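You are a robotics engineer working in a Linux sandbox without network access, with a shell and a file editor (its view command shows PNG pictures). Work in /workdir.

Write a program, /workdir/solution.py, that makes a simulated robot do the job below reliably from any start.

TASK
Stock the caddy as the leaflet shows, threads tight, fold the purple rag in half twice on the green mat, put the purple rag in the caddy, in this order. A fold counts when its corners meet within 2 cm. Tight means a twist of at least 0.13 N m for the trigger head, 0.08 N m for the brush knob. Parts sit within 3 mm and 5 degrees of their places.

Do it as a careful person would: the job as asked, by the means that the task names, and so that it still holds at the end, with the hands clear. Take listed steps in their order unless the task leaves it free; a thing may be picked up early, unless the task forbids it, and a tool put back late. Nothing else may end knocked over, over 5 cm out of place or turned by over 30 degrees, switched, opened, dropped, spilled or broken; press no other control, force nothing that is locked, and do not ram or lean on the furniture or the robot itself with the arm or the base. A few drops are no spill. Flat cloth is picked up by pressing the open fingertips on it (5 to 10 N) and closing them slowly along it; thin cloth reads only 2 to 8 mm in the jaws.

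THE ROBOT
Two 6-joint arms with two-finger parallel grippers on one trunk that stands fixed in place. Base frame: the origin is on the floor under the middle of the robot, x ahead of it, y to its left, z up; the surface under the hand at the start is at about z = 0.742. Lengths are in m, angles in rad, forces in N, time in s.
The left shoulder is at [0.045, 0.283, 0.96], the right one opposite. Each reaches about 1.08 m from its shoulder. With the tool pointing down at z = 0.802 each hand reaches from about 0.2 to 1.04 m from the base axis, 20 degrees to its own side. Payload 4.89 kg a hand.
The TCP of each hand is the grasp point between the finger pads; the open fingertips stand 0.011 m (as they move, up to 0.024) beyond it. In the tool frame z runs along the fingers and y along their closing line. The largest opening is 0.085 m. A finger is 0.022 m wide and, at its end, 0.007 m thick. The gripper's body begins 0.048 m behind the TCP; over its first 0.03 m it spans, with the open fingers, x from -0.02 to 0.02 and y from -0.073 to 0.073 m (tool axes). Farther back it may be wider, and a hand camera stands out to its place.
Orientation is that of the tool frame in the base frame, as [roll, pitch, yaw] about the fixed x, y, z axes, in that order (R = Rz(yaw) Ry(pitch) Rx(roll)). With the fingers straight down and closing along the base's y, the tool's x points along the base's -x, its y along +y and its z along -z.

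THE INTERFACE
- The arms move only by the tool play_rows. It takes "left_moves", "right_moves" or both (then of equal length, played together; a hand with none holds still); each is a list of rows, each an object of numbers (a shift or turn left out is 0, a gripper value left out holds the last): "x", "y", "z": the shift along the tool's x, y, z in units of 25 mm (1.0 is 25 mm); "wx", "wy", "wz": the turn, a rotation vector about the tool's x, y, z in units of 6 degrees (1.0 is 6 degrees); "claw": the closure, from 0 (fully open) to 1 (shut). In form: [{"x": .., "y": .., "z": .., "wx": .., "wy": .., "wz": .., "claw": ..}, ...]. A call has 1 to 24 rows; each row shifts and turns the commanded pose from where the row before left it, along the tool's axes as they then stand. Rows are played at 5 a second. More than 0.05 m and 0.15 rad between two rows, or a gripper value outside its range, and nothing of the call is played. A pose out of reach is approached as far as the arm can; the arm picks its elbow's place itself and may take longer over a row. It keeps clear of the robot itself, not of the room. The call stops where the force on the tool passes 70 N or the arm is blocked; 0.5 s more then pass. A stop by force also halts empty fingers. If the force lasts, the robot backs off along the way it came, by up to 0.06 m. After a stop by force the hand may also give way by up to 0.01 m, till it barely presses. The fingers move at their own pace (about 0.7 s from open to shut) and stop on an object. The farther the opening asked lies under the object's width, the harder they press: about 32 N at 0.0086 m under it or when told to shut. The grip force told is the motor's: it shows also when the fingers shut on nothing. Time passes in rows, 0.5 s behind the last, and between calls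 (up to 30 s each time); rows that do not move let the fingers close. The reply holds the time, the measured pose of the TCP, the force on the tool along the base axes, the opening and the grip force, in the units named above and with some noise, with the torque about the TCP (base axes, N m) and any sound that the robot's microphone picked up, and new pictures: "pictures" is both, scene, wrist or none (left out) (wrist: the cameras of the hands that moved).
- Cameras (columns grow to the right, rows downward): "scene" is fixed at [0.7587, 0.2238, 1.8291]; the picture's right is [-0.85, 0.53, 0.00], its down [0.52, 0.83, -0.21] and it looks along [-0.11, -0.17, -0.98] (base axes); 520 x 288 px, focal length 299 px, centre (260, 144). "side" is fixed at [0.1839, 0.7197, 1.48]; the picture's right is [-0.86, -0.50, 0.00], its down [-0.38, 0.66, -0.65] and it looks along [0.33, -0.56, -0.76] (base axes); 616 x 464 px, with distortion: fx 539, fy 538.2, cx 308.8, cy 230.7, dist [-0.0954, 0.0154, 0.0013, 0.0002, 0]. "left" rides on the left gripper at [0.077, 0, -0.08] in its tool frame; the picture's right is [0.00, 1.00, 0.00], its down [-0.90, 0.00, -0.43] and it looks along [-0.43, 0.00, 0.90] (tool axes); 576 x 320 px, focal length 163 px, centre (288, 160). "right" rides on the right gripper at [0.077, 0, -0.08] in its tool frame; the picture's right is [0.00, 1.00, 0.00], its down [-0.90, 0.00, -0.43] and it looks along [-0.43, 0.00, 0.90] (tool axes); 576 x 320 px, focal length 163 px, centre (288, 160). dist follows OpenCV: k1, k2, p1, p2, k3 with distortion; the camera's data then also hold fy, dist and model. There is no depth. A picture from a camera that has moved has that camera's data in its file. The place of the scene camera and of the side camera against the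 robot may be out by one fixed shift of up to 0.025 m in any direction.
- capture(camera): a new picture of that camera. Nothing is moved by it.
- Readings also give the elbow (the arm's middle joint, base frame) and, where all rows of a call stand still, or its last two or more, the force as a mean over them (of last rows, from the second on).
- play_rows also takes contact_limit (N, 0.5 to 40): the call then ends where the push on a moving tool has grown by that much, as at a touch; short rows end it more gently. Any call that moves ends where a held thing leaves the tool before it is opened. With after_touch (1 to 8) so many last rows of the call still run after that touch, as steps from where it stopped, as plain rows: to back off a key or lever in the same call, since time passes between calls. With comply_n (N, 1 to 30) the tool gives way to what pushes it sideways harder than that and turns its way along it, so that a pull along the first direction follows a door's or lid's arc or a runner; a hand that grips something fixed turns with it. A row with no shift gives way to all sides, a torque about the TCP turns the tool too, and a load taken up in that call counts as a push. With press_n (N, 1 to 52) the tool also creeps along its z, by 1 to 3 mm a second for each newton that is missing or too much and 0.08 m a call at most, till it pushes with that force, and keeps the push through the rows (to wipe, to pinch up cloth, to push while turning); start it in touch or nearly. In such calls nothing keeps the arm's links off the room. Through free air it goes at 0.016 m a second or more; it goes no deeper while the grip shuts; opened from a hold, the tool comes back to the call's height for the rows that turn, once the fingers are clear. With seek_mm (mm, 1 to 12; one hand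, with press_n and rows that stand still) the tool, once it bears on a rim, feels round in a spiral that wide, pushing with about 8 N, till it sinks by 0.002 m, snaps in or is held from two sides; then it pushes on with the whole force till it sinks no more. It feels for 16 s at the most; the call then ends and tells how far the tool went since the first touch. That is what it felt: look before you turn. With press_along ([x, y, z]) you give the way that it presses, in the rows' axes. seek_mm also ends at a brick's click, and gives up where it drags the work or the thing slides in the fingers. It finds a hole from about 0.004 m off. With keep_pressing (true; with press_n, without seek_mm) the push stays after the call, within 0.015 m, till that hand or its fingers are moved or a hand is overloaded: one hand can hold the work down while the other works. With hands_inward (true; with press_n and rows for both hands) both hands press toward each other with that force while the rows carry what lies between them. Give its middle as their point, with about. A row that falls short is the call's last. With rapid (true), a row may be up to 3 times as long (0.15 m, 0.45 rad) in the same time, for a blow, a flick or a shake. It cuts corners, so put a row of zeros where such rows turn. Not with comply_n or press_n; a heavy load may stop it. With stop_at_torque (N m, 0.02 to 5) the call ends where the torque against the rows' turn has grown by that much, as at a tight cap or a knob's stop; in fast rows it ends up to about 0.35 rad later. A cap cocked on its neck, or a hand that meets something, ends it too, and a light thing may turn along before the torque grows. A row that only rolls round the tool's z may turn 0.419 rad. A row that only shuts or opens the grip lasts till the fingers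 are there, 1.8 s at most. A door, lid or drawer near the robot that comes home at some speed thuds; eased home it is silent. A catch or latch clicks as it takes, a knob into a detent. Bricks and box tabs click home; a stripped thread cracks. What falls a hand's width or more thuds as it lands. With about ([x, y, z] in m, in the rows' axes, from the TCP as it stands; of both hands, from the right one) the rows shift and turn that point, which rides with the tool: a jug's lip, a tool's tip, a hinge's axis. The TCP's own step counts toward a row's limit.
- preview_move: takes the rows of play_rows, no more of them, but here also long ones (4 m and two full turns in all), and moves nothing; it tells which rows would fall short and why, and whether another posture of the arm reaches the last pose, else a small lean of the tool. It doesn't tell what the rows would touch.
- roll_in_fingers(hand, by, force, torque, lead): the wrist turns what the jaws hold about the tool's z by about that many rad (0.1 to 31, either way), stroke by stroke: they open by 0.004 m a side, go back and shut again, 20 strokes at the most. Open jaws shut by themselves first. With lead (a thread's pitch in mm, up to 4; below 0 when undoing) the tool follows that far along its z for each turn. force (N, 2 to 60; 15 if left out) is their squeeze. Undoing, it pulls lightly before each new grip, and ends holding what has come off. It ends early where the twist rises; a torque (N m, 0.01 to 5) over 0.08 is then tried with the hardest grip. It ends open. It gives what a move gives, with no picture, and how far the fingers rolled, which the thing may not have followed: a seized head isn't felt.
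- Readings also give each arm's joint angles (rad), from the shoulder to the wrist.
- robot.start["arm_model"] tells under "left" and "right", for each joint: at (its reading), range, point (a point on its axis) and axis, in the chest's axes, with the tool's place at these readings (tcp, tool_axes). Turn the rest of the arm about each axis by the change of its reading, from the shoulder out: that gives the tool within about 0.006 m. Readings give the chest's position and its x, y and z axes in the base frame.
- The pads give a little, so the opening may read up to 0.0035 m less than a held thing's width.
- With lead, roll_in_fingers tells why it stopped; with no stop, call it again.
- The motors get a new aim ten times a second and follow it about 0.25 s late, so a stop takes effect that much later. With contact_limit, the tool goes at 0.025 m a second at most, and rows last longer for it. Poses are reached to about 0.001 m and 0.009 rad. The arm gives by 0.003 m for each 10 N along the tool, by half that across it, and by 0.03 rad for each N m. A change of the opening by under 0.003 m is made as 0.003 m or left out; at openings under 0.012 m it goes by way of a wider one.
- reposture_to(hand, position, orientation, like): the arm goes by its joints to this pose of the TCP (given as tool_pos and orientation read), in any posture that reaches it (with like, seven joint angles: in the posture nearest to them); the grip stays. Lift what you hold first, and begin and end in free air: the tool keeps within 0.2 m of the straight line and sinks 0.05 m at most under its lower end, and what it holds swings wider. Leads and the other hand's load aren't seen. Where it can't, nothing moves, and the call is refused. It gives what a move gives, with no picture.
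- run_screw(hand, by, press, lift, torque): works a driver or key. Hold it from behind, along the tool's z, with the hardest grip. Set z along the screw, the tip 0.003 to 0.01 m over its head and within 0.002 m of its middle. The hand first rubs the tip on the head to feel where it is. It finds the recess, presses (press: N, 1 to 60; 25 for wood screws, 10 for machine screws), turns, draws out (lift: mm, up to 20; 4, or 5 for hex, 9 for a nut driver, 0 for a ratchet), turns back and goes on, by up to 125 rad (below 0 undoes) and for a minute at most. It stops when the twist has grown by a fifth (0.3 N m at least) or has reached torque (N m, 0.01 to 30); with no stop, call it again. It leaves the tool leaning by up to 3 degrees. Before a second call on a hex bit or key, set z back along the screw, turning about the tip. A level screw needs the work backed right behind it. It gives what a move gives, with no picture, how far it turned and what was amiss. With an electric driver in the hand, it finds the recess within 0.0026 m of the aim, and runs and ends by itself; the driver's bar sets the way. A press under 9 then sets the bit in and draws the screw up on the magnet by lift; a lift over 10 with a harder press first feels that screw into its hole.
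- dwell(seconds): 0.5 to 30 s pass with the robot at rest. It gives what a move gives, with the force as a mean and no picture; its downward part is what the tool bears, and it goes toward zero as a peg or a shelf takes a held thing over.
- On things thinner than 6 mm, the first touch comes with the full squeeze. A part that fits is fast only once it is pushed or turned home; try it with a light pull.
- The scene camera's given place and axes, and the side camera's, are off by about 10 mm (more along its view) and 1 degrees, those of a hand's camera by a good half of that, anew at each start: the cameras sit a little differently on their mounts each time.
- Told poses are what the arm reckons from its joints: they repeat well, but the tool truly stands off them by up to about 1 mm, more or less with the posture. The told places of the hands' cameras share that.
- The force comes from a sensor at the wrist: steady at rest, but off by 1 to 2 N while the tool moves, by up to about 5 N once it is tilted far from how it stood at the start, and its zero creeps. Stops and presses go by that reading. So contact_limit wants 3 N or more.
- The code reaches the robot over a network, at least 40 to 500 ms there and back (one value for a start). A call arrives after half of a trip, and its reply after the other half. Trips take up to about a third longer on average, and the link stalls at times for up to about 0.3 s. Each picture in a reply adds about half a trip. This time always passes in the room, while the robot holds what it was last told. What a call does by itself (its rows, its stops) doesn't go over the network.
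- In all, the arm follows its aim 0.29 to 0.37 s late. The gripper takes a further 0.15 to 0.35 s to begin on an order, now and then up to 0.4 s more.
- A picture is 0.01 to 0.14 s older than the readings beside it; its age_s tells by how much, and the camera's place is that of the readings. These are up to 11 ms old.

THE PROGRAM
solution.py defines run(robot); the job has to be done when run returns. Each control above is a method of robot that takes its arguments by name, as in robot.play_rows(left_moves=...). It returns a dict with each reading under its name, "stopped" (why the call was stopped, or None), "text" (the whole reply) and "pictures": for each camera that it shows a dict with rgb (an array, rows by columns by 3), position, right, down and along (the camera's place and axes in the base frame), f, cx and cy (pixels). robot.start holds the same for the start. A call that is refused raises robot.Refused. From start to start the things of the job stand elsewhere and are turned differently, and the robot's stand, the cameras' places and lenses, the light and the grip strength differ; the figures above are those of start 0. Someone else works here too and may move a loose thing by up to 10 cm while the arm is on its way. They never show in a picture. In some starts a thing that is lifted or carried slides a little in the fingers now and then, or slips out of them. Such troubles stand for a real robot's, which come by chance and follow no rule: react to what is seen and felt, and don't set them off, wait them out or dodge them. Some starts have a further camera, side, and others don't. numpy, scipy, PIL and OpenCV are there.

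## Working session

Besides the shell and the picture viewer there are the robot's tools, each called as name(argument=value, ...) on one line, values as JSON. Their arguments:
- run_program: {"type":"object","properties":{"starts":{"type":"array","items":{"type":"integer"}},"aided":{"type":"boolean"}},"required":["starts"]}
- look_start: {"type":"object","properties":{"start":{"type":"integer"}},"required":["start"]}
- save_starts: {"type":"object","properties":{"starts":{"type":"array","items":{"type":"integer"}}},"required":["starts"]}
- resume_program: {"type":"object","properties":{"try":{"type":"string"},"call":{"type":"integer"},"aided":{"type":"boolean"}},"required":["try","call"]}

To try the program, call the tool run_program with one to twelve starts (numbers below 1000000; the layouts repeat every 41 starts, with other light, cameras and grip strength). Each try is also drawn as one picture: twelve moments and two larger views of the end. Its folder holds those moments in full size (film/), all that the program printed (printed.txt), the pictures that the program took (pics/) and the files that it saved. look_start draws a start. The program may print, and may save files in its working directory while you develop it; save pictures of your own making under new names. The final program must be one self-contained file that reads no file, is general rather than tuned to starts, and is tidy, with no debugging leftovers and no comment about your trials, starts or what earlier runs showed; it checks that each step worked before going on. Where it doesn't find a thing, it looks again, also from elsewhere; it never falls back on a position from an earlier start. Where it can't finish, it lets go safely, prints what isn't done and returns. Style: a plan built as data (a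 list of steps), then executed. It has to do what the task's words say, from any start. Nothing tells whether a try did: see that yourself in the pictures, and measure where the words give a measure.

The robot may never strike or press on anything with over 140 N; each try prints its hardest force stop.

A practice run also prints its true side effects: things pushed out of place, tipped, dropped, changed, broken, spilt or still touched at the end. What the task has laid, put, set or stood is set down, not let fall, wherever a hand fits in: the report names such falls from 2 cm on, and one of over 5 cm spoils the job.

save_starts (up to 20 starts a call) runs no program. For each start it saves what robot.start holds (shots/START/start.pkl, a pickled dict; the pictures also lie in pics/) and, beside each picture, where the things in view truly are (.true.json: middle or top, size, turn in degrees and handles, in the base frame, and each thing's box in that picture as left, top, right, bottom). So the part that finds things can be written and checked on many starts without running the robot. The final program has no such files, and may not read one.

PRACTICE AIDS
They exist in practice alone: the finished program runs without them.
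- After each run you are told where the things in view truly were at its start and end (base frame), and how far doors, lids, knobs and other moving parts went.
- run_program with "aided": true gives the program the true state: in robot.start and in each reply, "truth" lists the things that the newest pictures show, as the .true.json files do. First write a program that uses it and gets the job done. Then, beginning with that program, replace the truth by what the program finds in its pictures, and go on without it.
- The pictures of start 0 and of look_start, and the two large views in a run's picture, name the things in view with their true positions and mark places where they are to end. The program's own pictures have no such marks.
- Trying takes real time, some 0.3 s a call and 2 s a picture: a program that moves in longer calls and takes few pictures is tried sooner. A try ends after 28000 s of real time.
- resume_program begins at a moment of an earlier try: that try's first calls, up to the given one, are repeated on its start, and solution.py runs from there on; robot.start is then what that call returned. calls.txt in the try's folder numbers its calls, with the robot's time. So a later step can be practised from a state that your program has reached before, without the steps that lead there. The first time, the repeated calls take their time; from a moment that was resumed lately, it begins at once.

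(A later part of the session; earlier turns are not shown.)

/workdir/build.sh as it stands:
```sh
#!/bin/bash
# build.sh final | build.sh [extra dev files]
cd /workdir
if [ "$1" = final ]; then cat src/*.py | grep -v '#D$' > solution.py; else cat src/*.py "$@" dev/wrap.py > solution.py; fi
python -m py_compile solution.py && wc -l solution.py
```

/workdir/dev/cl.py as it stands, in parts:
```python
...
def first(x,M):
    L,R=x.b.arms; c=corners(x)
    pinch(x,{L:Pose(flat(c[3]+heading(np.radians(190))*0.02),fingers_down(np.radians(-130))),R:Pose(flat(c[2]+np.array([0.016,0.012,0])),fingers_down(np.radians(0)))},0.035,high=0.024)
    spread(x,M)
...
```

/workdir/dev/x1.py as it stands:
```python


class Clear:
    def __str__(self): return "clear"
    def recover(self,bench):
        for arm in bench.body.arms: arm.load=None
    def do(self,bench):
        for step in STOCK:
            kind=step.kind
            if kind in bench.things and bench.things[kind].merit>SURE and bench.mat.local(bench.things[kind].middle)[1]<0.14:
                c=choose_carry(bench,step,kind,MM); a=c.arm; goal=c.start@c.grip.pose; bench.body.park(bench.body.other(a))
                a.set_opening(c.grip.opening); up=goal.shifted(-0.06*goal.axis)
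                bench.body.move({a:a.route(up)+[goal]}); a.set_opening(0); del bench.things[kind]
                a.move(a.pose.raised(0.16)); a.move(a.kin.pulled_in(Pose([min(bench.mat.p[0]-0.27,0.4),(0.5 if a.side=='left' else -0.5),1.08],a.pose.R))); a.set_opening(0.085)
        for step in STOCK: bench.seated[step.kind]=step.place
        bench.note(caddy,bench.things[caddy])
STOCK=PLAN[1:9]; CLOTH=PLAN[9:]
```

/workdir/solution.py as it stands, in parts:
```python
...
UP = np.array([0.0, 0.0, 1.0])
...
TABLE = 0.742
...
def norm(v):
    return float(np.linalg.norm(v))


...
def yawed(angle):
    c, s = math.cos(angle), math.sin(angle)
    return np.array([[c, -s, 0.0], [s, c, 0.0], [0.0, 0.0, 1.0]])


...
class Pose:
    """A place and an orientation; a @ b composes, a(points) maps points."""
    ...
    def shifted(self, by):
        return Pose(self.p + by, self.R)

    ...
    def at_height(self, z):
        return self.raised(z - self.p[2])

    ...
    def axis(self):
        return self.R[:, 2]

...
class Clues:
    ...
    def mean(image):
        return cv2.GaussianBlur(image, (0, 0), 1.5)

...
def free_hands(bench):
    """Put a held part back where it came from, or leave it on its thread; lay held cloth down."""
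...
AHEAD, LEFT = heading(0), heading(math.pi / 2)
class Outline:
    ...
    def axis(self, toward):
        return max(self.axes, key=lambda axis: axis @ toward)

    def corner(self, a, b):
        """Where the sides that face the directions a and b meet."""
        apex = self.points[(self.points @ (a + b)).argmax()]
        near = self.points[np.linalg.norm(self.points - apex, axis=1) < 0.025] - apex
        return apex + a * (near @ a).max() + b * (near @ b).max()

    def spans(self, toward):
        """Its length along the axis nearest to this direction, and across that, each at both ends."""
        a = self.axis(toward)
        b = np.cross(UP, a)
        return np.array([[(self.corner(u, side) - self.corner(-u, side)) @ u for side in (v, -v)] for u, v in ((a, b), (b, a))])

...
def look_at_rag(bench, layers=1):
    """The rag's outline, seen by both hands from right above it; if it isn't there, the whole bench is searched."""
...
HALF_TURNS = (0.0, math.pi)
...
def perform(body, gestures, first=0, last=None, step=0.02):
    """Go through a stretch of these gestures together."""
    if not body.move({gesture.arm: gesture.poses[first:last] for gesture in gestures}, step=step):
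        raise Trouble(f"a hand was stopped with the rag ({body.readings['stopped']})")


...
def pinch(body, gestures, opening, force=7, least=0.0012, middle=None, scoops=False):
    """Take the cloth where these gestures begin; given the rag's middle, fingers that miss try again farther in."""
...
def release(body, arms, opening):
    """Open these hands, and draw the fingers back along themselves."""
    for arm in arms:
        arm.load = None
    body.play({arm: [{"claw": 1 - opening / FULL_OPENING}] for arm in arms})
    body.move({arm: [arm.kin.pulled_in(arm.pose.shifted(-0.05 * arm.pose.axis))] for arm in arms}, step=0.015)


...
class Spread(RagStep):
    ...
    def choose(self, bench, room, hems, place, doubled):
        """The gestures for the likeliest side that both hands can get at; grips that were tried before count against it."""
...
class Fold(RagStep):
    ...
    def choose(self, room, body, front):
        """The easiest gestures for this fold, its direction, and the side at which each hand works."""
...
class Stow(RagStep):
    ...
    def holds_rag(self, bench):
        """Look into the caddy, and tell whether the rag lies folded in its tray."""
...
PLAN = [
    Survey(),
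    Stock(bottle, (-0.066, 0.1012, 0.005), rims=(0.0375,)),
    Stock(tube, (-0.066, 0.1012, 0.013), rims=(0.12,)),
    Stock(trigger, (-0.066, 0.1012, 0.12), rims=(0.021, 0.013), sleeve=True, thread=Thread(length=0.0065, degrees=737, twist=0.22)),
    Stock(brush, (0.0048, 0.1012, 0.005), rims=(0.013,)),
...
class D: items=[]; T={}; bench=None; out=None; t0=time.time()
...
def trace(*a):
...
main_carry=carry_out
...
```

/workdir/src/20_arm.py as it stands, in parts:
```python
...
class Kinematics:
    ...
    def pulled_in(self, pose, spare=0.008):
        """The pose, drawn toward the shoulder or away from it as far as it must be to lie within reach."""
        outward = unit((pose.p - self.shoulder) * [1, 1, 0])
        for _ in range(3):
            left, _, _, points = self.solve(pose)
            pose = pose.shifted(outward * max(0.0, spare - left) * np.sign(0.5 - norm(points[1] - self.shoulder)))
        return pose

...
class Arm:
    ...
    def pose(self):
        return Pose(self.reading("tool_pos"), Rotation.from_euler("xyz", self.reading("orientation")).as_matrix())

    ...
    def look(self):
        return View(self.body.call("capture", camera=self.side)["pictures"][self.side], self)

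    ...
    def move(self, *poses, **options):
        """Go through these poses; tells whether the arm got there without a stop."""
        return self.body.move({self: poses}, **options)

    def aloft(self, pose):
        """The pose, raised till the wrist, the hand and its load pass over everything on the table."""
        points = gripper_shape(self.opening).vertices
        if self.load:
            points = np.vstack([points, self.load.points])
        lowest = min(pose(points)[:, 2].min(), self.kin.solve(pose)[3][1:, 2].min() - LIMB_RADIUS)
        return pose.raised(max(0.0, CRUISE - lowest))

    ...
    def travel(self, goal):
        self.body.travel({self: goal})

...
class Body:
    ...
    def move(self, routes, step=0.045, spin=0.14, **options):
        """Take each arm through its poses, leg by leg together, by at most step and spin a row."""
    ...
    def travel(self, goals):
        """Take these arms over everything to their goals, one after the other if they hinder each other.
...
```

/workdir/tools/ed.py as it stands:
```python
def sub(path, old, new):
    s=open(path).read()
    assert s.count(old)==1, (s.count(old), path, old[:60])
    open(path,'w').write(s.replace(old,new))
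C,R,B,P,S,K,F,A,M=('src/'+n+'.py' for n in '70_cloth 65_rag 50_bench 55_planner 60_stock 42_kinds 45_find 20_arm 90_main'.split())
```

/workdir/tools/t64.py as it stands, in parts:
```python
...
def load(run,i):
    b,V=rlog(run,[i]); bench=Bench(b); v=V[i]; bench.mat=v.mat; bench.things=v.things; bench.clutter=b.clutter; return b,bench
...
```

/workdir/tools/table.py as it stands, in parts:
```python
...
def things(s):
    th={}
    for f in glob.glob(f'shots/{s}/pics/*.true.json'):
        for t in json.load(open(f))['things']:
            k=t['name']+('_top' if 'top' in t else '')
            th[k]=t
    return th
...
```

```bash
cd /workdir && cat src/70_cloth.py
```

```text
# ---------------------------------------------------------------- handling cloth

FINGERTIPS = 0.024
LEANS = np.radians(sorted(range(-30, 31, 5), key=abs))
HALF_TURNS = (0.0, math.pi)
ANY_TURN = (*HALF_TURNS, math.pi / 2, -math.pi / 2)


def tips(point, facing, wrist=UP):
    """The pose of the fingertips at a point, with the camera looking along facing and the wrist in this direction from them."""
    return Pose(point, swing(UP, unit(wrist)) @ fingers_down(bearing(facing)))


def scooped(pose, wide, opening):
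    """The pose of a tipped hand once its fingers have closed from wide to this opening.

    The upper finger stays where it presses on the cloth, and the lower one sweeps in along the mat, so that it gets every layer.
    """
    slope = pose.R[2, 1]
    lower = -np.sign(round(slope, 2))
    steeper = math.asin(abs(slope) * (wide + FINGER) / (max(opening, 0.02) + FINGER)) - math.asin(abs(slope))
    R = turn(steeper * unit(np.cross(UP, lower * pose.R[:, 1]))) @ pose.R
    before, now = ([0, -lower * (width + FINGER) / 2, finger_reach(width)] for width in (wide, max(opening, 0.009)))
    return Pose(pose(before) - R @ now, R)


@dataclass
class Gesture:
    """A way for the fingertips of one hand, as tool poses, and how awkward it is.

    All along it the hand is turned about the fingers by the same twist.
    """
    cost: float
    arm: Arm
    twist: float
    poses: list


class ClothRoom(Room):
    """The room round the hands once nothing stands on the mat but the known things, and the rag as last seen."""

    def __init__(self, bench):
        super().__init__(bench)
        self.rag = bench.rag
        self.clutter = self.clutter[MAT.depth(self.mat.local(self.clutter) * [1, 1, 0]) > 0.015]

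    def fits(self, arm, pose, opening):
        lowest = min(pose(solid.vertices)[:, 2].min() for solid in gripper_shape(opening).solids[4:])
        if not (arm.kin.reaches(pose, 0.012) and self.admits(arm, pose, 0.03) and lowest > TABLE + 0.025):
            return False
        known, clutter = self.gaps(pose.raised(0.005), opening)
        return known.min() > 0.004 and clutter.min() > 0

    def poised(self, arm, tip, opening, earlier, scoops):
        """The tool with its fingertips at this pose, leaning about the closing line as little as reach and room allow: (lean, pose).

        Leaning fingers take the cloth with their lower corner, so the first of the earlier leans tells where they hold it.
        """
        for lean in LEANS:
            corner = np.clip(0.04 * (*earlier, lean)[0], -0.009, 0.009)
            pose = tip @ Pose(R=turn([0, lean, 0])) @ Pose([corner, 0, -FINGERTIPS])
            if self.fits(arm, pose, opening) and (not scoops or self.fits(arm, scooped(pose, opening, 0.012), 0.012)):
                return lean, pose
        return math.inf, None

    def gestures(self, arm, way, opening, twists=HALF_TURNS, layers=0):
        """The gestures by which this arm can go this way; with layers, it begins by taking so many at the rag's edge."""
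        found = []
        for twist in twists:
            first, *further = (tip @ Pose(R=yawed(twist)) for tip in way)
            leans, poses = [], []
            for tip in (self.rag.bite(first, opening, layers) if layers else first, *further):
                lean, pose = self.poised(arm, tip, opening, leans, layers > 1 and not poses)
                if not pose or poses and abs(arm.kin.solve(pose)[1] - arm.kin.solve(poses[-1])[1]) > math.pi:
                    break
                leans.append(lean), poses.append(pose)
            else:
                cost = 2 * abs(leans[0]) + np.abs(leans).max() + 0.15 * (twist != 0) + 0.4 * abs(math.sin(twist))
                found.append(Gesture(cost, arm, twist, poses))
        return found

    def together(self, ways, opening, twists=HALF_TURNS, layers=0):
        """The easiest gestures for these ways, one for each arm, that keep hands and arms apart; None if there are none."""
        def apart(a, b):
            hand = gripper_shape(opening)
            return all(hand.depth(p.local(q(hand.surface[::3]))).min() > 0.03
                       and cdist(a.arm.kin.limbs(p), b.arm.kin.limbs(q)).min() > ARMS_APART for p, q in zip(a.poses, b.poses))

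        choices = itertools.product(*(self.gestures(arm, way, opening, twists, layers) for arm, way in ways.items()))
        choices = sorted(choices, key=awkwardness)
        return next((choice for choice in choices if len(choice) == 1 or apart(*choice)), None)


def awkwardness(gestures):
    return sum(gesture.cost for gesture in gestures) if gestures else math.inf


def perform(body, gestures, first=0, last=None, step=0.02):
    """Go through a stretch of these gestures together."""
    if not body.move({gesture.arm: gesture.poses[first:last] for gesture in gestures}, step=step):
        raise Trouble(f"a hand was stopped with the rag ({body.readings['stopped']})")


def gather(arm, goal, force, scoops=False):
    """Come down at this pose, press the open fingertips on the cloth, and close them slowly along it."""
    wide = arm.opening
    arm.move(goal.raised(0.024), goal.raised(finger_reach(wide) - FINGERTIPS - 0.007), step=0.004, contact_limit=4)
    for _ in range(3):
        openings = [*np.linspace(arm.opening, 0, 2 + int(arm.opening / 0.0055)), 0, 0]
        start, *poses = (scooped(goal, wide, opening) if scoops else goal for opening in openings)
        rows = [dict(row, claw=float(1 - opening / FULL_OPENING)) for row, opening in zip(arm.rows(poses, start), openings[1:])]
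        if arm.play([{"x": 0.0}] * 2 + rows, press_n=force, press_along=(-arm.pose.R[2]).tolist()):
            break
    trace("pinch", arm, goal)  #D


def pinch(body, gestures, opening, force=7, least=0.0012, middle=None, scoops=False):
    """Take the cloth where these gestures begin; given the rag's middle, fingers that miss try again farther in."""
    goals, claw = {gesture.arm: gesture.poses[0] for gesture in gestures}, 1 - opening / FULL_OPENING
    body.park(*(arm for arm in body.arms if arm not in goals))
    body.play({arm: [{"claw": claw}] for arm in goals})
    body.travel({arm: goal.raised(0.028) for arm, goal in goals.items()})
    for arm, goal in goals.items():
        gather(arm, goal, force, scoops)
        if arm.opening < least and middle is not None:
            inward = unit(goal.R[:, 1] * [1, 1, 0]) * np.sign(goal.local(middle)[1])
            goal = goal.turned(swing(goal.R[:, 1], unit(goal.R[:, 1] * [1, 1, 0])), goal.p).shifted(0.017 * inward)
            arm.move(arm.pose.raised(0.028), goal.raised(0.028))
            arm.set_opening(opening)
            gather(arm, goal, force + 3)
        if arm.opening < least:
            release(body, list(goals), opening)
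            raise Trouble(f"the {arm.side} hand didn't get hold of the rag")
        arm.load = Load("rag", 0.0006)


def release(body, arms, opening):
    """Open these hands, and draw the fingers back along themselves."""
    for arm in arms:
        arm.load = None
    body.play({arm: [{"claw": 1 - opening / FULL_OPENING}] for arm in arms})
    body.move({arm: [arm.kin.pulled_in(arm.pose.shifted(-0.05 * arm.pose.axis))] for arm in arms}, step=0.015)


def pat(bench, edge, side):
    """Press down the rag's corner that faces these directions, where a hand can get at it."""
    body, way = bench.body, [tips(bench.rag.corner(edge, side) - 0.015 * (edge + side) + 0.01 * UP, -side)]
    room = ClothRoom(bench)
    for gesture in min((room.together({arm: way}, 0.0, ANY_TURN) for arm in body.arms), key=awkwardness) or ():
        arm, goal = gesture.arm, gesture.poses[0]
        body.park(body.other(arm))
        arm.set_opening(0)
        arm.travel(goal.raised(0.035))
        arm.move(goal.raised(-0.004), step=0.004, contact_limit=5)
        arm.move(goal.raised(0.05), step=0.015)
        arm.look(); trace("patted")  #D


def laying(place, side):
    """The way of the hand that holds the hanging rag by its left (side 1) or right (-1) corner, and lays it down along a place's x."""
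    return [place @ tips(np.array([ahead, 0.125 * side, height]), -(side or 1) * LEFT)
            for ahead, height in ((-0.155, 0.31), (-0.175, 0.275), (-0.135, 0.25), (-0.007, 0.131), (0.12, 0.012))]


def drape(bench, arm):
    """Lay the rag out on the mat from wherever one hand holds it; a second hand lets go first."""
    body, other = bench.body, bench.body.other(arm)
    if other.load:
        release(body, [other], 0.03)
    if arm.pose.p[2] > TABLE + 0.07:
        body.park(other)
        way, bench.open_side = laying(work_place(bench), 0), np.zeros(3)
        gestures = ClothRoom(bench).together({arm: [way[0].raised(0.06), *way[2:]]}, 0.035, ANY_TURN)
        if gestures:
            arm.travel(gestures[0].poses[0])
            perform(body, gestures)
        else:
            arm.move(arm.pose.at_height(TABLE + 0.04), step=0.005, contact_limit=5)
    release(body, [arm], 0.035)


def lift_rag(bench, rag, opening=0.034):
    """Lift the rag by its top layer, near a corner and toward the open side of any folds; gives the arm that holds it."""
    room, random, points = ClothRoom(bench), np.random.default_rng(len(bench.misses)), rag.points[::8] - rag.middle
    for point in sorted(points, key=lambda point: random.normal(0, 0.015) - norm(point) - point @ bench.open_side):
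        inward = -unit(point)
        point = rag.middle + point + 0.04 * inward
        way = [tips(point * [1, 1, 0] + UP * (floor_under(point, bench.others()) + height), inward) for height in (0, 0.06, 0.15)]
        gestures = min((room.together({arm: way}, opening, ANY_TURN) for arm in bench.body.arms), key=awkwardness)
        if gestures:
            bench.misses.append(gestures[0].poses[0])
            pinch(bench.body, gestures, opening, middle=rag.middle)
            perform(bench.body, gestures, 1)
            return gestures[0].arm
    raise Trouble("no hand can get at the rag")


def move_rag_aside(bench):
    """Lift the rag off whatever it hides, and let it down in a heap on the freest spot."""
    arm = lift_rag(bench, look_at_rag(bench))
    arm.load.hang = 0.2
    heap = arm.kin.upright(Room(bench).free_spots([arm])[0].p + 0.07 * UP, arm.roll)
    arm.travel(arm.kin.pulled_in(heap.raised(0.3)))
    arm.move(heap, step=0.02)
    release(bench.body, [arm], 0.035)


def work_place(bench):
    """The place and turn on the mat at which the rag is easiest to lay out and to fold; if need be, the arms pass things closer."""
    room, body, (width, length) = ClothRoom(bench), bench.body, RAG_SIDES
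    rated = [(9.0, bench.mat.shifted(-0.28 * LEFT))]
    for yaw, aside in itertools.product(np.radians([0, 15, 21, 28]), np.arange(-0.28, -0.03, 0.02)):
        if yaw and min(cost for cost, _ in rated) < 0.3 + yaw:
            break
        nearest = min(-0.003, MAT.vertices[:, 0].min() + 0.012 + (length * math.cos(yaw) + width * math.sin(yaw)) / 2)
        place = bench.mat @ Pose([max(nearest, min(0.64 - bench.mat.p[0], 0.018)), aside, 0], yawed(yaw))
        flat, halved = (Outline.planned(place @ Pose(AHEAD * (part - length) / 2), part + 0.016, width) for part in (length, length / 2))
        free = np.linalg.norm(np.maximum(abs(place.local(room.known))[:, :2] - [length / 2, width / 2], 0), axis=1).min()
        if free > 0.02 and MAT.depth(bench.mat.local(flat.points)).max() < 0.005:
            cost = awkwardness(room.together({body.left: laying(place, 1)[::2], body.right: laying(place, -1)[::2]}, 0.035))
            for fold, room.rag in ((FIRST_FOLD, flat), (SECOND_FOLD, halved)):
                cost += awkwardness(fold.choose(room, body, -place.R[:, 0])[0])
            rated.append((cost + 0.005 / free + 0.2 * abs(place.p[1]) + yaw / 2, place))
    cost, place = min(rated, key=lambda item: item[0])
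    if cost >= 9 and bench.clearance > 0.06:
        bench.clearance -= 0.008
        return work_place(bench)
    return place


def lies_folded(bench, rag, times, slack=0.0):
    """Whether the rag lies flat on the mat or, if it has been folded so many times, with its layers edge on edge."""
    if times > len(bench.folds) or MAT.depth(bench.mat.local(rag.points)).max() > 0.018 + slack:
        return False
    if not times:
        return any(rag.measures(AHEAD, size, 0.014 + slack, np.array([0.014, 0.014]) + slack) for size in (RAG_SIDES, RAG_SIDES[::-1]))
    toward, size = bench.folds[times - 1]
    return rag.measures(toward, size, 0.01 + slack, np.array([0.0065, 0.011]) + slack)


class RagStep:
    """A step with the rag; after a trouble it begins with empty hands, and with the caddy seen afresh."""

    def recover(self, bench):
        free_hands(bench)
        bench.see_caddy(bench.things[caddy].middle)


class Spread(RagStep):
    """Lay the rag out flat: take both ends of one side, let it hang, pull that side taut, and draw it down over the mat.

    Where the rag lies doubled, the fingers stand closer together and well inside its edge, so as to take the top layer alone.
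    """
    wide, narrow, least = 0.047, 0.034, 2.2

    def __str__(self):
        return "spread the rag on the mat"

    def do(self, bench):
        rag = look_at_rag(bench)
        for _ in range(4):
            room, quartered, bench.folds = ClothRoom(bench), len(bench.folds) > 1, []
            if lies_folded(bench, rag, 0) and FIRST_FOLD.choose(room, bench.body, -AHEAD)[0]:
                return
            place, doubled = work_place(bench), rag.area < 0.7 * RAG_SIDES.prod() and bench.open_side.any()
            hems = [] if quartered else rag.hems(0.04 if doubled else 0.022, bench.open_side * doubled)
            hems = sorted((hem for hem in hems if hem[0] > self.least), key=lambda hem: -hem[0])
            gestures = self.choose(bench, ClothRoom(bench), hems[:5], place, doubled)
            trace("spread", place.p, place.yaw, "doubled" if doubled else "", gestures)  #D
            if gestures:
                self.lay_out(bench, gestures, rag, place.R[:, 1], self.narrow if doubled else self.wide)
            elif not (hems and self.draw_near(bench, room, rag, bench.mat([-0.13, bench.mat.local(place.p)[1] - 0.03, 0]))):
                drape(bench, lift_rag(bench, rag))
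            bench.rag = Outline.planned(place, *RAG_SIDES[::-1])
            rag = look_at_rag(bench)
        if not lies_folded(bench, rag, 0):
            raise Trouble("the rag doesn't lie flat")

    def choose(self, bench, room, hems, place, doubled):
        """The gestures for the likeliest side that both hands can get at; grips that were tried before count against it."""
        rated, left = [], place.R[:, 1]
        for likelihood, ends in hems:
            ends.sort(key=lambda end: -end[0] @ (LEFT + 0.3 * AHEAD))
            ways = {}
            for arm, side, (point, along) in zip(bench.body.arms, (1, -1), ends):
                lay = laying(place, side)
                hang = lay[0].shifted(-side * 0.025 * left)
                halfway = tips((point + hang.p) / 2 + 0.07 * UP, along - 1.05 * side * left)
                ways[arm] = [tips(point, along), tips(point + 0.05 * UP, along), halfway, hang, *lay]
            gestures = room.together(ways, self.wide, ANY_TURN, 0 if doubled else 1)
            tried = sum(norm(miss.p - point) < 0.04 for miss in bench.misses for point, _ in ends)
            rated += [(likelihood - 0.4 * awkwardness(gestures) - 0.2 * tried, gestures)] if gestures else []
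            trace("   hem %.2f" % likelihood, ends[0][0][:2], ends[1][0][:2], awkwardness(gestures), tried)  #D
        rating, gestures = max(rated, key=lambda item: item[0], default=(0, None))
        return gestures if rating > self.least else None

    def lay_out(self, bench, gestures, rag, left, opening):
        body = bench.body
        bench.misses += [gesture.poses[0] for gesture in gestures]
        pinch(body, gestures, opening, middle=rag.middle)
        perform(body, gestures, 1, 2)
        perform(body, gestures, 2, 4, step=0.03)
        body.play({arm: [{"x": 0.0}] * 3 for arm in body.arms})
        body.move({arm: [arm.pose.shifted(side * 0.06 * left)] for arm, side in zip(body.arms, (1, -1))}, step=0.004, contact_limit=3)
        for gesture, side in zip(gestures, (1, -1)):
            slack = (gesture.arm.pose.p - gesture.poses[4].p) @ left - side * 0.003
            gesture.poses = [gesture.arm.kin.pulled_in(pose.shifted(slack * left)) for pose in gesture.poses]
            trace("   slack", round(slack * 1000))  #D
        perform(body, gestures, 5)
        release(body, body.arms, 0.034)
        bench.open_side = np.cross(UP, left)

    def draw_near(self, bench, room, rag, goal):
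        """Slide a rag that lies on the mat far from the goal there, by its nearer half; tells whether it did."""
        start = rag.middle + 0.025 * unit(goal - rag.middle)
        if norm(start - goal) < 0.11 or floor_under(start, bench.others()) > TABLE:
            return False
        way = [tips(point, np.cross(UP, goal - start)) for point in (start, start + 0.015 * UP, goal + 0.012 * UP)]
        gestures = min((room.together({arm: way}, 0.05, ANY_TURN) for arm in bench.body.arms), key=awkwardness)
        if gestures:
            pinch(bench.body, gestures, 0.05, middle=rag.middle)
            perform(bench.body, gestures, 1)
            release(bench.body, [gestures[0].arm], 0.05)
        return bool(gestures)


@dataclass
class Fold(RagStep):
    """A fold in half: the first by both hands toward the robot, the second by one hand across it.

    The fingers take the edge this far from its free corner, with one of them just outside it. They let go short of the
    other edge and a little above it, since the cloth unrolls from them. Two layers creep over the crease and toward their corner.
    """
    number: int
    opening: float
    inset: float
    short: float
    above: float
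    creep: float

    def __str__(self):
        return f"fold the rag the {('first', 'second')[self.number - 1]} time"

    @property
    def scoops(self):
        return self.number > 1

    def arc(self, rag, toward, side, lean):
        """The way of the fingertips along this side of the rag, from one edge over to the other."""
        taken = self.opening - 0.011 if self.scoops else self.opening / 2 - 0.0045
        start = rag.corner(-toward, side) + toward * taken - side * self.inset
        end = rag.corner(toward, side) - toward * self.short - side * (self.inset + self.creep)
        return [tips(start + (end - start) * (1 - math.cos(math.pi * t)) / 2 + UP * (0.085 * math.sin(math.pi * t) + self.above * t),
                     -side, UP + toward * math.tan(lean * t)) for t in np.linspace(0, 1, 13)]

    def choose(self, room, body, front):
        """The easiest gestures for this fold, its direction, and the side at which each hand works."""
        rated, rag, left = [], room.rag, np.cross(room.rag.axis(front), UP)
        if self.number == 1:
            options = [(toward, {body.left: np.cross(toward, UP), body.right: np.cross(UP, toward)}, 1 - toward @ front)
                       for toward in rag.axes if toward @ front > 0.5]
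        else:
            options = [(toward, {arm: rag.axis(front)}, 0.3 * (toward @ left < 0) + 0.05 * (arm is body.left))
                       for toward in (left, -left) for arm in body.arms]
        for lean, (toward, sides, extra) in itertools.product((0.6, 0.45, 0.3), options):
            extra += 0.6 - lean
            if all(cost > extra for cost, *_ in rated):
                ways = {arm: self.arc(rag, toward, side, lean) for arm, side in sides.items()}
                gestures = room.together(ways, self.opening, layers=self.number)
                rated.append((awkwardness(gestures) + extra, gestures, toward, sides))
        return min(rated, key=lambda item: item[0])[1:]

    def dragged(self, bench, rag, toward, sides):
        """How far the pinch has dragged the corners that the hands aim at, as seen from the way there."""
        now, across, drags = rag_outline(bench, [arm.look() for arm in sides], LAYER * self.number), np.cross(UP, toward), []
        for side in sides.values():
            before = rag.corner(toward, side)
            near = now.points[np.linalg.norm(now.points - before, axis=1) < 0.06] if now else []
            drags.append(Outline(near).corner(toward, side) - before if len(near) > 20 else -0.008 * toward)
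            trace("drag", drags[-1] @ toward, drags[-1] @ across, before + drags[-1])  #D
        aside = across * np.clip(np.mean(drags, 0) @ across, -0.015, 0.015)
        return [toward * np.clip(drag @ toward, -0.03, 0.01) + aside for drag in drags]

    def do(self, bench):
        """Fold; after a trouble the fingers take another bite."""
        more = 0.006 * (bench.troubles[str(self)] % 2)
        replace(self, opening=self.opening + more, short=self.short + more).fold(bench)

    def fold(self, bench):
        body, rag = bench.body, look_at_rag(bench, self.number)
        if not lies_folded(bench, rag, self.number - 1, slack=0.006):
            raise Undone("the rag no longer lies ready")
        gestures, toward, sides = self.choose(ClothRoom(bench), body, bench.folds[0][0] if self.number > 1 else -AHEAD)
        trace("fold", toward, gestures)  #D
        if not gestures:
            raise Undone("the hands can't get at the rag's edge")
        bench.folds[self.number - 1:] = [(toward, rag.spans(toward).mean(1) * [0.5, 1] + [self.creep, 0])]
        bench.open_side = sum(toward for toward, _ in bench.folds)
        pinch(body, gestures, self.opening, scoops=self.scoops)
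        perform(body, gestures, 1, 7)
        for gesture, drag in zip(gestures, self.dragged(bench, rag, toward, sides)):
            gesture.poses[7:] = [pose.shifted(drag * min(1.0, (i + 1) / 4)) for i, pose in enumerate(gesture.poses[7:])]
        perform(body, gestures, 7)
        release(body, list(sides), 0.025)
        bench.rag = Outline(rag.points + toward * RAG_SIDES.mean() / 4)
        if not lies_folded(bench, look_at_rag(bench, 2 ** self.number), self.number, slack=0.0007 * bench.troubles[str(self)]):
            raise Undone("the corners don't meet")
        if self.number > 1:
            pat(bench, toward, *sides.values())


FIRST_FOLD = Fold(1, opening=0.04, inset=0.012, short=0.033, above=0.014, creep=0.0)
SECOND_FOLD = Fold(2, opening=0.047, inset=0.045, short=0.04, above=0.022, creep=0.003)


@dataclass
class Stow(RagStep):
    """Carry the folded rag to the tray, which has this middle and size in the caddy, and lay it down there.

    The fingers scoop up all layers at the first fold's crease, this far from the open side, so that the corners hang free and trail.
    """
    middle: tuple
    size: tuple
    opening: float
    inset: float
    glide: tuple = ((0.025, 0.07), (0.025, 0.014), (-0.02, -0.012))

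    def __str__(self):
        return "put the rag in the caddy"

    def ways(self, bench, rag, quarter):
        """The ways to take the rag up and to lay it down, with the crease in the hand facing this side of the tray."""
        (first, _), (second, _) = bench.folds
        crease, side, box, taken = rag.axis(-first), rag.axis(second), bench.things[caddy].pose, self.opening - 0.011
        start, hang = rag.corner(side, crease) - taken * crease - self.inset * side, rag.spans(crease)[0].mean() - taken
        taking = [tips(start - back * crease + height * UP, -side, UP + lean * crease)
                  for back, height, lean in ((0, 0, 0), (0.03, 0.09, 0.21), (0.05, 0.17, 0.21))]
        turned = heading(box.yaw + quarter * math.pi / 2)
        spin = yawed(bearing(turned) - bearing(crease))
        end = box(self.middle) + spin @ (start - rag.middle) + 0.014 * turned
        laying_in = [Pose(end - back * turned + height * UP, spin @ taking[-1].R)
                     for back, height in (*(hang + np.array(self.glide)), (0, 0.016))]
        return taking, laying_in

    def choose(self, bench, rag):
        room, rated = ClothRoom(bench), []
        for arm, quarter, twist in itertools.product(bench.body.arms, range(4), HALF_TURNS):
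            taking, laying_in = self.ways(bench, rag, quarter)
            gestures = room.gestures(arm, taking, self.opening, [twist], 4) + room.gestures(arm, laying_in, 0.055, [twist])
            if len(gestures) == 2:
                rolls = [arm.kin.solve(gesture.poses[0])[1] for gesture in gestures]
                gap = min(next(room.gaps(pose, 0.055))[2:].min() for pose in gestures[1].poses)
                rated.append((awkwardness(gestures) + 0.05 * abs(rolls[1] - rolls[0]) - 20 * gap, gestures))
        if not rated:
            raise Undone("no hand can carry the rag from there to the caddy")
        return min(rated, key=lambda item: item[0])[1]

    def holds_rag(self, bench):
        """Look into the caddy, and tell whether the rag lies folded in its tray."""
        views = bench.see_caddy(bench.things[caddy].pose(self.middle))
        rag = rag_outline(bench, views, self.middle[2] + 3 * LAYER)
        bench.rag = rag or bench.rag
        trace("rag", rag)  #D
        inside = rag and (abs(bench.things[caddy].pose.local(rag.points) - self.middle)[:, :2] < np.array(self.size) / 2 + 0.006).all()
        return bool(inside) and rag.measures(AHEAD, [RAG_SIDES.mean() / 2] * 2, 0.04, (0.028, 0.028), 0.85)

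    def do(self, bench):
        if self.holds_rag(bench):
            return
        body, rag = bench.body, look_at_rag(bench, 4)
        if not lies_folded(bench, rag, 2, slack=0.007):
            raise Undone("the rag no longer lies folded")
        taking, laying_in = self.choose(bench, rag)
        trace("stow", [taking, laying_in])  #D
        arm, known = taking.arm, bench.things[caddy].pose
        pinch(body, [taking], self.opening, force=10, least=0.004, scoops=True)
        perform(body, [taking], 1)
        arm.load.hang = 0.15
        arm.travel(arm.kin.pulled_in(arm.aloft(laying_in.poses[0])))
        if bench.caddy_moved(arm.look()):
            moved = bench.things[caddy].pose @ known.inverse()
            laying_in.poses = [arm.kin.pulled_in(moved @ pose) for pose in laying_in.poses]
            arm.travel(arm.kin.pulled_in(arm.aloft(laying_in.poses[0])))
        perform(body, [laying_in])
        release(body, [arm], 0.055)
        if not self.holds_rag(bench):
            raise Trouble("the rag doesn't lie folded in the caddy")
        spin = yawed(laying_in.poses[-1].yaw - taking.poses[-1].yaw)
        pat(bench, *(bench.rag.axis(spin @ toward) for toward, _ in bench.folds))
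```

```bash
cd /workdir && cat src/90_main.py; grep -h "END real" runs/03[3-6]_start*/dev.txt | awk '{printf "%s/%s ", $1, $6}'; echo; grep -vE "check|found" runs/037_start482/dev.txt | cut -c1-150 | sed -n '/brush knob/,$p' | head -24
```

```text
# ---------------------------------------------------------------- the job

PLAN = [
    Survey(),
    Stock(bottle, (-0.066, 0.1012, 0.005), rims=(0.0375,)),
    Stock(tube, (-0.066, 0.1012, 0.013), rims=(0.12,)),
    Stock(trigger, (-0.066, 0.1012, 0.12), rims=(0.021, 0.013), sleeve=True, thread=Thread(length=0.0065, degrees=737, twist=0.22)),
    Stock(brush, (0.0048, 0.1012, 0.005), rims=(0.013,)),
    Stock(knob, (0.0048, 0.1012, 0.0385), rims=(0.0125,), sleeve=True, thread=Thread(length=0.0075, degrees=2160, twist=0.15)),
    Stock(handle, (0.07, 0.1012, 0.005), rims=(0.043,)),
    Stock(roll, (0.07, 0.1012, 0.085), rims=(0.0705,), sleeve=True),
    Stock(cover, (0.07, 0.1012, 0.0865), rims=(0.075,), sleeve=True),
    Spread(),
    FIRST_FOLD,
    SECOND_FOLD,
    Stow(middle=(0, -0.042, 0.005), size=(0.194, 0.2), opening=0.063, inset=0.06),
]
ATTEMPTS = 6
TIME_LIMIT = 2400


def carry_out(bench, plan):
    """Do the steps in order, trying each again after a trouble; gives those that are left undone."""
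    at, troubled = 0, False
    while at < len(plan) and bench.troubles[str(plan[at])] < ATTEMPTS and bench.body.readings["clock"] < TIME_LIMIT:
        step = plan[at]
        trace("=====", step)  #D
        try:
            if troubled:
                step.recover(bench)
            step.do(bench)
            at, troubled = at + 1, False
        except Trouble as trouble:
            print(f"{step}: {trouble}")
            trace("TROUBLE", trouble)  #D
            bench.troubles[str(step)] += 1
            at, troubled = (at - 1, False) if isinstance(trouble, Undone) else (at, True)
    return plan[at:]


def run(robot):
    bench = Bench(Body(robot))
    dev_begin(bench)  #D
    left_over = carry_out(bench, PLAN)
    try:
        free_hands(bench)
        bench.body.park(*bench.body.arms)
    except Trouble as trouble:
        print(f"clear the hands: {trouble}")
    print("not done: " + "; ".join(map(str, left_over)) if left_over else "the job is done")
314/832 286/800 531/1213 1120/1679 590/1313 488/1293 1142/1597 580/1271 1157/1636 340/907 400/973 1424/2016 771/1750 749/1735 426/1038 758/1651 785/1753 718/1750 832/1753 663/1752 557/1326 551/1362 758/1646 863/1739 2156/3403 1474/2359 1318/2099 1197/1911 1283/2052 1341/2195 1241/1910 1929/3241 1543/2593 1910/3403 2024/3087 1358/2125 
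 549 #200 v54 ===== screw on the brush knob
 564 #206 v57 carry brush knob right cost 4.27 rank 0 slant 15>15 home True [ 0.583 -0.248  0.742] [0.737 0.181 0.781]
 584 #211 v58 take [-0.4  0.4  0.3] 0.0278 0.0277
 590 #213 v59 in hand err [0.4 0.1 0. ] tilt 0/0
 596 #216 v59   peck left 3.5 at [0.4 0.3]
 598 #217 v59      press left -0.8 [-1.2 -1.2  5.1] rim [ -3. -10.] 0.0278
 598 #217 v59 arc 0.9 1.1
 601 #218 v59   stroke True total 51 z 45.1 [-0.6 -1.9  4.2] [0.04 0.01 0.07] 0.0278
 613 #222 v59   stroke True total 166 z 42.4 [-0.3 -2.   4. ] [-0.03 -0.08  0.06] 0.0278
 625 #226 v59   stroke True total 280 z 41.9 [ 2.5 -1.1  3.4] [ 0.01 -0.2   0.06] 0.0281
 636 #230 v59   stroke True total 395 z 41.6 [ 1.9 -0.8  3.6] [ 0.05 -0.2   0.07] 0.0278
 648 #234 v59   stroke True total 510 z 44.1 [-0.7 -2.3  4.1] [-0.04 -0.05  0.04] 0.0281
 660 #238 v59   stroke True total 625 z 41.3 [-0.2 -2.1  3.3] [ 0.1  -0.2   0.07] 0.0278
 662 #239 v59 Traceback (most recent call last):
  File "solution.py", line 2627, in run
    try: main_run(robot)
         ~~~~~~~~^^^^^^^
  File "solution.py", line 2469, in run
    left_over = carry_out(bench, PLAN)
  File "solution.py", line 2613, in carry_out
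    globals()['CAP']=1600; return dev_plan(bench)
                                  ~~~~~~~~^^^^^^^
  File "solution.py", line 2548, in dev_plan
    return main_carry(bench,STOCK)
```

```bash
cd /workdir; ls -lt dev | head -8; head -c 1500 dev/x5.py; echo; head -c 1200 dev/x4.py; echo; for r in 033 034 035; do echo "== $r"; grep -hE "STOW|GRIP|LAND|RESULT|TRY" runs/${r}_start*/dev.txt | cut -c12-170 | head -40; done
```

```text
total 128
-rw-r--r-- 1 agent agent 4103 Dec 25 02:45 x6.py
-rw-r--r-- 1 agent agent 5149 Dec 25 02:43 wrap.py
-rw-r--r-- 1 agent agent  955 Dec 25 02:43 x1.py
-rw-r--r-- 1 agent agent 5113 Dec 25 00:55 x5.py
-rw-r--r-- 1 agent agent 2682 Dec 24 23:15 x4.py
-rw-r--r-- 1 agent agent 5262 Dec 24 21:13 x3.py
-rw-r--r-- 1 agent agent 2631 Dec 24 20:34 x2.py


def corner_state():
    C=np.array(D.T['purple rag']['own_corners']); d=C[:,None]-C[None]
    return np.linalg.norm(d[...,:2],axis=2).max()*1000,np.linalg.norm(d,axis=2).max()*1000,np.sort((C[:,2]-TABLE)*1000).round().astype(int).tolist(),C
class VStow(Stow):
    mode='f'
    def sides(self,bench,rag):
        f,e=(rag.axis(t) for t,_ in bench.folds)
        return {'f':[f,e],'e':[e,f],'c':[-f,e],'k':[-e,f],'s':[-e,-f]}[self.mode]
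    def ways(self,bench,rag,quarter):
        if self.mode!='s': return Stow.ways(self,bench,rag,quarter)
        front,edge=self.sides(bench,rag); outward,box=unit(front+edge),bench.things[caddy].pose
        start=rag.corner(edge,front)-self.inset*outward
        taking=[tips(start-back*outward+height*UP,outward) for back,height in ((0,0),(0.035,0.12),(0.08,0.23))]
        spin=yawed(box.yaw+quarter*math.pi/2-bearing(front)); turned=spin@outward
        end=box(self.middle)+spin@(start-rag.middle)+0.0*turned
        return taking,[tips(end-back*turned+height*UP,turned) for back,height in ((0.185,0.25),(0.185,0.185),(0.135,0.15),(0,0.014))]
real_gestures=ClothRoom.gestures; real_pinch=pinch
def gestures2(self,arm,way,opening,twists=HALF_TURNS,layers=0): return real_gestures(self,arm,way,opening,twists,0 if opening>0.084 else layers)
ClothRoom.gestures=gestures2
def pinch(body,gestures,opening,force=7,least=0.0012,middle=None,scoops=False):
    return real_pinch(body,gestures,opening,7 if opening>0.084 else force,least,middle,scoops and opening<0.


def corner_state():
    C=np.array(D.T['purple rag']['own_corners']); d=C[:,None]-C[None]
    return np.linalg.norm(d[...,:2],axis=2).max()*1000,np.linalg.norm(d,axis=2).max()*1000,np.sort((C[:,2]-TABLE)*1000).round().astype(int).tolist(),C
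def trial(bench,rag,depth):
    body=bench.body; room=ClothRoom(bench); step=replace(PLAN[-1],depth=depth); real=bench.things[caddy]; rated=[]
    front,edge=(rag.axis(t) for t,_ in bench.folds); R=yawed(bearing(front+edge)-math.pi/4)
    bench.things[caddy]=Sighting(CADDY,Pose(D.home-R@np.array(step.middle),R)); a,b=step.ways(bench,rag,0); bench.things[caddy]=real
    for arm,tw in itertools.product(body.arms,HALF_TURNS):
        g=room.gestures(arm,a,FULL_OPENING,[tw])+room.gestures(arm,b,0.055,[tw])
        if len(g)==2: rated.append((awkwardness(g),g))
    if not rated: trace('TRIAL','V%d'%(depth*1000),'NOWAY'); return
    taking,laying_in=min(rated,key=lambda r:r[0])[1]; arm=taking.arm; h0,s0,z0,C0=corner_state()
    try:
        pinch(body,[taking],FULL_OPENING,least=0.004); w=arm.opening*1000; perform(body,[taking],1); w2=arm.opening*1000
        arm.look(); hang=corner_state(); perform(body,[laying_in]); release(body,[arm],0.055)
    e
== 033
== 034
48 STOWED f70i40 before 25 after 23/23 [9, 14, 18, 23] [  0. -48.]
50 STOWED f70i40 before 23 after 25/26 [7, 7, 7, 12] [  1. -46.]
43 STOWED f70i40 before 24 after 44/46 [7, 7, 18, 20] [ -3. -49.]
48 STOWED f70i40 before 28 after 19/48 [7, 39, 42, 54] [  2. -44.]
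== 035
81 STOWED c63i60 before 19 after 16/20 [8, 10, 20, 22] [ -5. -33.]
72 STOWED c63i60 before 21 after 21/22 [8, 11, 13, 19] [ -1. -29.]
51 STOWED k70i70 before 27 after 31/34 [10, 19, 23, 24] [ 11. -39.]
46 STOWED k63i40 before 30 after 27/31 [7, 11, 17, 22] [  7. -53.]
49 STOWED k70i70 before 34 after 22/26 [7, 8, 20, 22] [  5. -38.]
76 STOWED k63i40 before 16 after 29/31 [10, 12, 16, 21] [ -2. -53.]
48 STOWED c63i60 before 23 after 64/68 [11, 20, 27, 43] [ -4. -44.]
82 STOWED s85i30 before 14 after 25/26 [9, 11, 16, 20] [  8. -30.]grep: runs/033_start*/dev.txt: No such file or directory
```

```bash
cd /workdir && grep -n "def bite" -A22 src/65_rag.py; grep -n "def measures" -A14 src/65_rag.py; grep -n "def corner" -A12 src/65_rag.py;  grep -n "RAG_SIDES =\|^LAYER" src/*.py; grep -hE "pinch|stow" runs/037_start{492,532,517}/dev.txt | tail -12 | cut -c1-260
```

```text
47:    def bite(self, tip, opening, layers):
48-        """The upright fingertips, moved along their closing line till one stands outside the nearer edge, and tipped to bring it low."""
49-        local = tip.local(self.points)
50-        crossings = np.r_[local[abs(local[:, 0]) < 0.012, 1], 1.0]
51-        nearest = crossings[abs(crossings).argmin()]
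52-        if abs(nearest) > opening:
53-            return tip
54-        outward = np.sign(nearest) * tip.R[:, 1]
55-        edge = (np.sign(nearest) * crossings[abs(crossings - nearest) < 0.012]).max()
56-        tipped = swing(UP, UP * (opening + FINGER) + outward * PRESSED_LAYER * layers)
57-        return Pose(tip.p + outward * (edge + BITE_GAP - opening / 2), tipped @ tip.R)
58-
59-    def hems(self, inside, open_side):
60-        """Stretches between two sharp corners that may be one side of the rag, likelier where the stripes run out across them.
61-
62-        Gives (likelihood, both ends); an end is a point this far inside the corner and the way in which the side leaves it.
63-        Of a rag that has been folded, the open side is likelier than the crease.
64-        """
65-        def smooth(values, width):
66-            return ndimage.gaussian_filter1d(values, width, axis=0, mode="wrap")
67-
68-        points = smooth(self.points, 1.5)
69-        steps = np.linalg.norm(points - np.roll(points, 1, 0), axis=1)
40:    def measures(self, toward, size, under, over, fill=0.93):
41-        """Whether it is a rectangle of this size, along this direction and across, within these bounds."""
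42-        spans = self.spans(toward)
43-        excess = spans - np.array(size)[:, None]
44-        trace("    measures", (spans * 1000).round().ravel(), (np.array(size) * 1000).round(), round(self.area / spans.mean(1).prod(), 3))  #D
45-        return (excess > -under).all() and (excess < np.array(over)[:, None]).all() and self.area > fill * spans.mean(1).prod()
46-
47-    def bite(self, tip, opening, layers):
48-        """The upright fingertips, moved along their closing line till one stands outside the nearer edge, and tipped to bring it low."""
49-        local = tip.local(self.points)
50-        crossings = np.r_[local[abs(local[:, 0]) < 0.012, 1], 1.0]
51-        nearest = crossings[abs(crossings).argmin()]
52-        if abs(nearest) > opening:
53-            return tip
54-        outward = np.sign(nearest) * tip.R[:, 1]
28:    def corner(self, a, b):
29-        """Where the sides that face the directions a and b meet."""
30-        apex = self.points[(self.points @ (a + b)).argmax()]
31-        near = self.points[np.linalg.norm(self.points - apex, axis=1) < 0.025] - apex
32-        return apex + a * (near @ a).max() + b * (near @ b).max()
33-
34-    def spans(self, toward):
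35-        """Its length along the axis nearest to this direction, and across that, each at both ends."""
36-        a = self.axis(toward)
37-        b = np.cross(UP, a)
38-        return np.array([[(self.corner(u, side) - self.corner(-u, side)) @ u for side in (v, -v)] for u, v in ((a, b), (b, a))])
39-
40-    def measures(self, toward, size, under, over, fill=0.93):
src/65_rag.py:5:RAG_SIDES = np.array([0.276, 0.292])
src/65_rag.py:6:LAYER = 0.004
 252 #77 v15   pinch left w 6.1 dz 1.6 [-0.5  0.   6.6]
 264 #79 v15   pinch right w 6.1 dz 2.6 [-1.5  0.   7.2]
 304 #96 v21   pinch right w 8.4 dz 2.9 [-0.2 -3.   6.5]
 357 #118 v27   pinch left w 13.7 dz 2.5 [4.3 0.8 7.6]
 199 #64 v11   pinch left w 4.4 dz 1.8 [-0.2 -2.6  7.2]
 207 #66 v11   pinch right w 6.0 dz 2.2 [3.8 0.  7. ]
 252 #84 v15   pinch left w 4.1 dz 2.7 [-1.8  0.8  7.7]
 263 #86 v15   pinch right w 5.6 dz 2.9 [ 0.9 -1.7  6.3]
 301 #103 v19   pinch left w 3.6 dz 2.9 [-1.5 -0.1  6.4]
 313 #105 v19   pinch right w 4.8 dz 3.3 [-2.  -0.8  7.6]
 348 #122 v25   pinch right w 7.7 dz 3.5 [ 1.4 -1.   7.6]
 398 #144 v31   pinch left w 11.6 dz 3.1 [ 4.5 -0.1  8.1]
```

```bash
cd /workdir && export OMP_NUM_THREADS=1 OPENBLAS_NUM_THREADS=1 && python3 - <<'E'
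exec(open('tools/ed.py').read())
sub(C,'''    other edge and a little above it, since the cloth unrolls from them. Two layers creep over the crease and toward their corner.
    """''','''    other edge and a little above it, since the cloth unrolls from them. Two layers creep over the crease and toward their corner.
    The left end is laid farther by skew, since the layer under it slides out by as much when the rag is carried.
    """''')
sub(C,'''    creep: float

    def __str__(self):
        return f"fold''','''    creep: float = 0.0
    skew: float = 0.0

    def __str__(self):
        return f"fold''')
sub(C,'''        end = rag.corner(toward, side) - toward * self.short - side * (self.inset + self.creep)''',
'''        end = rag.corner(toward, side) - toward * (self.short - self.skew * (side @ LEFT > 0)) - side * (self.inset + self.creep)''')
sub(C,'''[0.5, 1] + [self.creep, 0])]''','''[0.5, 1] + [self.creep + self.skew / 4, 0])]''')
sub(C,'''short=0.033, above=0.014, creep=0.0)''','''short=0.033, above=0.014, skew=0.0)''')
sub(C,'''    glide: tuple = ((0.025, 0.07), (0.025, 0.014), (-0.02, -0.012))''','''    glide: tuple''')
sub(C,'''itertools.product(bench.body.arms, range(4), HALF_TURNS):
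            taking''','''itertools.product(bench.body.arms, range(3), HALF_TURNS):
            taking''')
sub(M,'''opening=0.063, inset=0.06),''','''opening=0.063, inset=0.06,
         glide=((0.13, 0.09), (0.13, 0.045), (0.08, 0), (-0.01, -0.01))),''')
E
cat > dev/x7.py <<'E'


def corners(): return np.array(D.T['purple rag']['own_corners'])
def spread_of(C): return np.linalg.norm((C[:,None]-C[None])[...,:2],axis=2).max()*1000
VARS={'B60':(0.082,0.06),'S60':(0.045,0.06),'B35':(0.082,0.035),'B95':(0.082,0.095)}
def cycle(bench,rag,name,k,real):
    body=bench.body; step=replace(PLAN[-1],opening=VARS[name][0],inset=VARS[name][1])
    taking,laying_in=step.choose(bench,rag); arm=taking.arm; C0=corners()
    if k==0: D.order=np.argsort(C0[:,2])
    order=D.order; f,e=(rag.axis(t) for t,_ in bench.folds)
    def rel(C,R): return np.array([((C[i]-C[order[1]])@R@f*1000,(C[i]-C[order[1]])@R@e*1000) for i in order[[0,2,3]]])
    def txt(a): return ' '.join('%d,%d'%tuple(r) for r in np.round(a))
    pinch(body,[taking],step.opening,force=10,least=0.004,scoops=True); w=arm.opening*1000; dz=(arm.pose.p[2]-taking.poses[0].p[2])*1000
    if k==0: arm.look(); trace('PINCHED',name,txt(rel(corners(),np.eye(3))-rel(C0,np.eye(3))))
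    perform(body,[taking],1); arm.load.hang=0.15; end=laying_in.poses[-1]
    if real:
        spin=yawed(end.yaw-taking.poses[-1].yaw); arm.travel(arm.kin.pulled_in(arm.aloft(laying_in.poses[0]))); P=laying_in.poses
    else:
        spin=np.eye(3); hang=rag.spans(-f)[0].mean()-(step.opening-0.011); back=taking.poses[-1]
        tip=taking.poses[0]([0,0,0.024]); tip=tip+f*(step.opening/2-0.005); end=Pose(tip-back.R@[0,0,0.024],back.R).at_height(end.p[2]-0.005)
        P=[arm.kin.pulled_in(end.shifted((hang+b/1000)*f+(hang+h/1000-0.016)*UP)) for b,h in ((100,70),(100,35),(50,-15),(-30,-35))]+[end]; arm.move(P[0],step=0.03)
    arm.look(); H=corners()-arm.pose([0,0,0.024]); arm.move(*P,step=0.02)
    arm.look(); L=corners(); release(body,[arm],0.055); arm.look(); C=corners()
    trace('CYCLE',name,'k%d'%k,'tray' if real else 'mat','w %.1f dz %.1f | %.0f>%.0f>%.0f | before'%(w,dz,spread_of(C0),spread_of(L),spread_of(C)),txt(rel(C0,np.eye(3))),'| landed',txt(rel(L,spin)-rel(C0,np.eye(3))),'| released',txt(rel(C,spin)-rel(L,spin)),'| hang',(H[order,2]*1000).round().astype(int),'z',((C[order,2]-TABLE)*1000).round().astype(int))
    bench.rag=rag
    if real: trace('HOLDS',step.holds_rag(bench))
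def dev_plan(bench):
    globals()['CAP']=1560
    if main_carry(bench,[PLAN[0]]) or main_carry(bench,[Clear()]): return []
    n=int(bench.things[caddy].pose.p[0]*1e6); first=replace(CLOTH[1],skew=0.01*(n//7%3>0)); trace('SKEW',first.skew)
    if main_carry(bench,[CLOTH[0],first,CLOTH[2]]): return []
    names=(['B60','S60','B35','B95'],['S60','B60','B95','B35'],['B60','B95','S60','B35'],['B35','B60','S60','B60'])[n%4]
    for k,name in enumerate(names):
        rag=look_at_rag(bench,4); real=k==3 or time.time()-D.t0>1290 or spread_of(corners())>40
        try: cycle(bench,rag,name,k,real)
        except Trouble as t: trace('TROUBLE',t); free_hands(bench)
        if real: break
    return []
E
./build.sh dev/x1.py dev/x7.py && python3 -c "
import ast;ast.parse(open('solution.py').read())" && python3 -m pyflakes solution.py 2>/dev/null | head; grep -n "def look\b" -A8 src/20_arm.py; grep -n "def shifted\|def at_height" -A3 src/*.py | head -12
```

```text
2615 solution.py
140:    def look(self):
141-        return View(self.body.call("capture", camera=self.side)["pictures"][self.side], self)
142-
143-    def between(self, a, b):
144-        """Poses from a to b as a function of 0..1, rolling the way the wrist's range allows."""
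145-        lean = swing(a.axis, b.axis)
146-        lean_vector, twist = turn_vector(lean), turn_vector((lean @ a.R).T @ b.R)[2]
147-
148-        def path(t, roll):
src/10_geometry.py:72:    def shifted(self, by):
src/10_geometry.py-73-        return Pose(self.p + by, self.R)
src/10_geometry.py-74-
src/10_geometry.py-75-    def raised(self, by):
--
src/10_geometry.py:78:    def at_height(self, z):
src/10_geometry.py-79-        return self.raised(z - self.p[2])
src/10_geometry.py-80-
src/10_geometry.py-81-    def turned(self, R, about):
```

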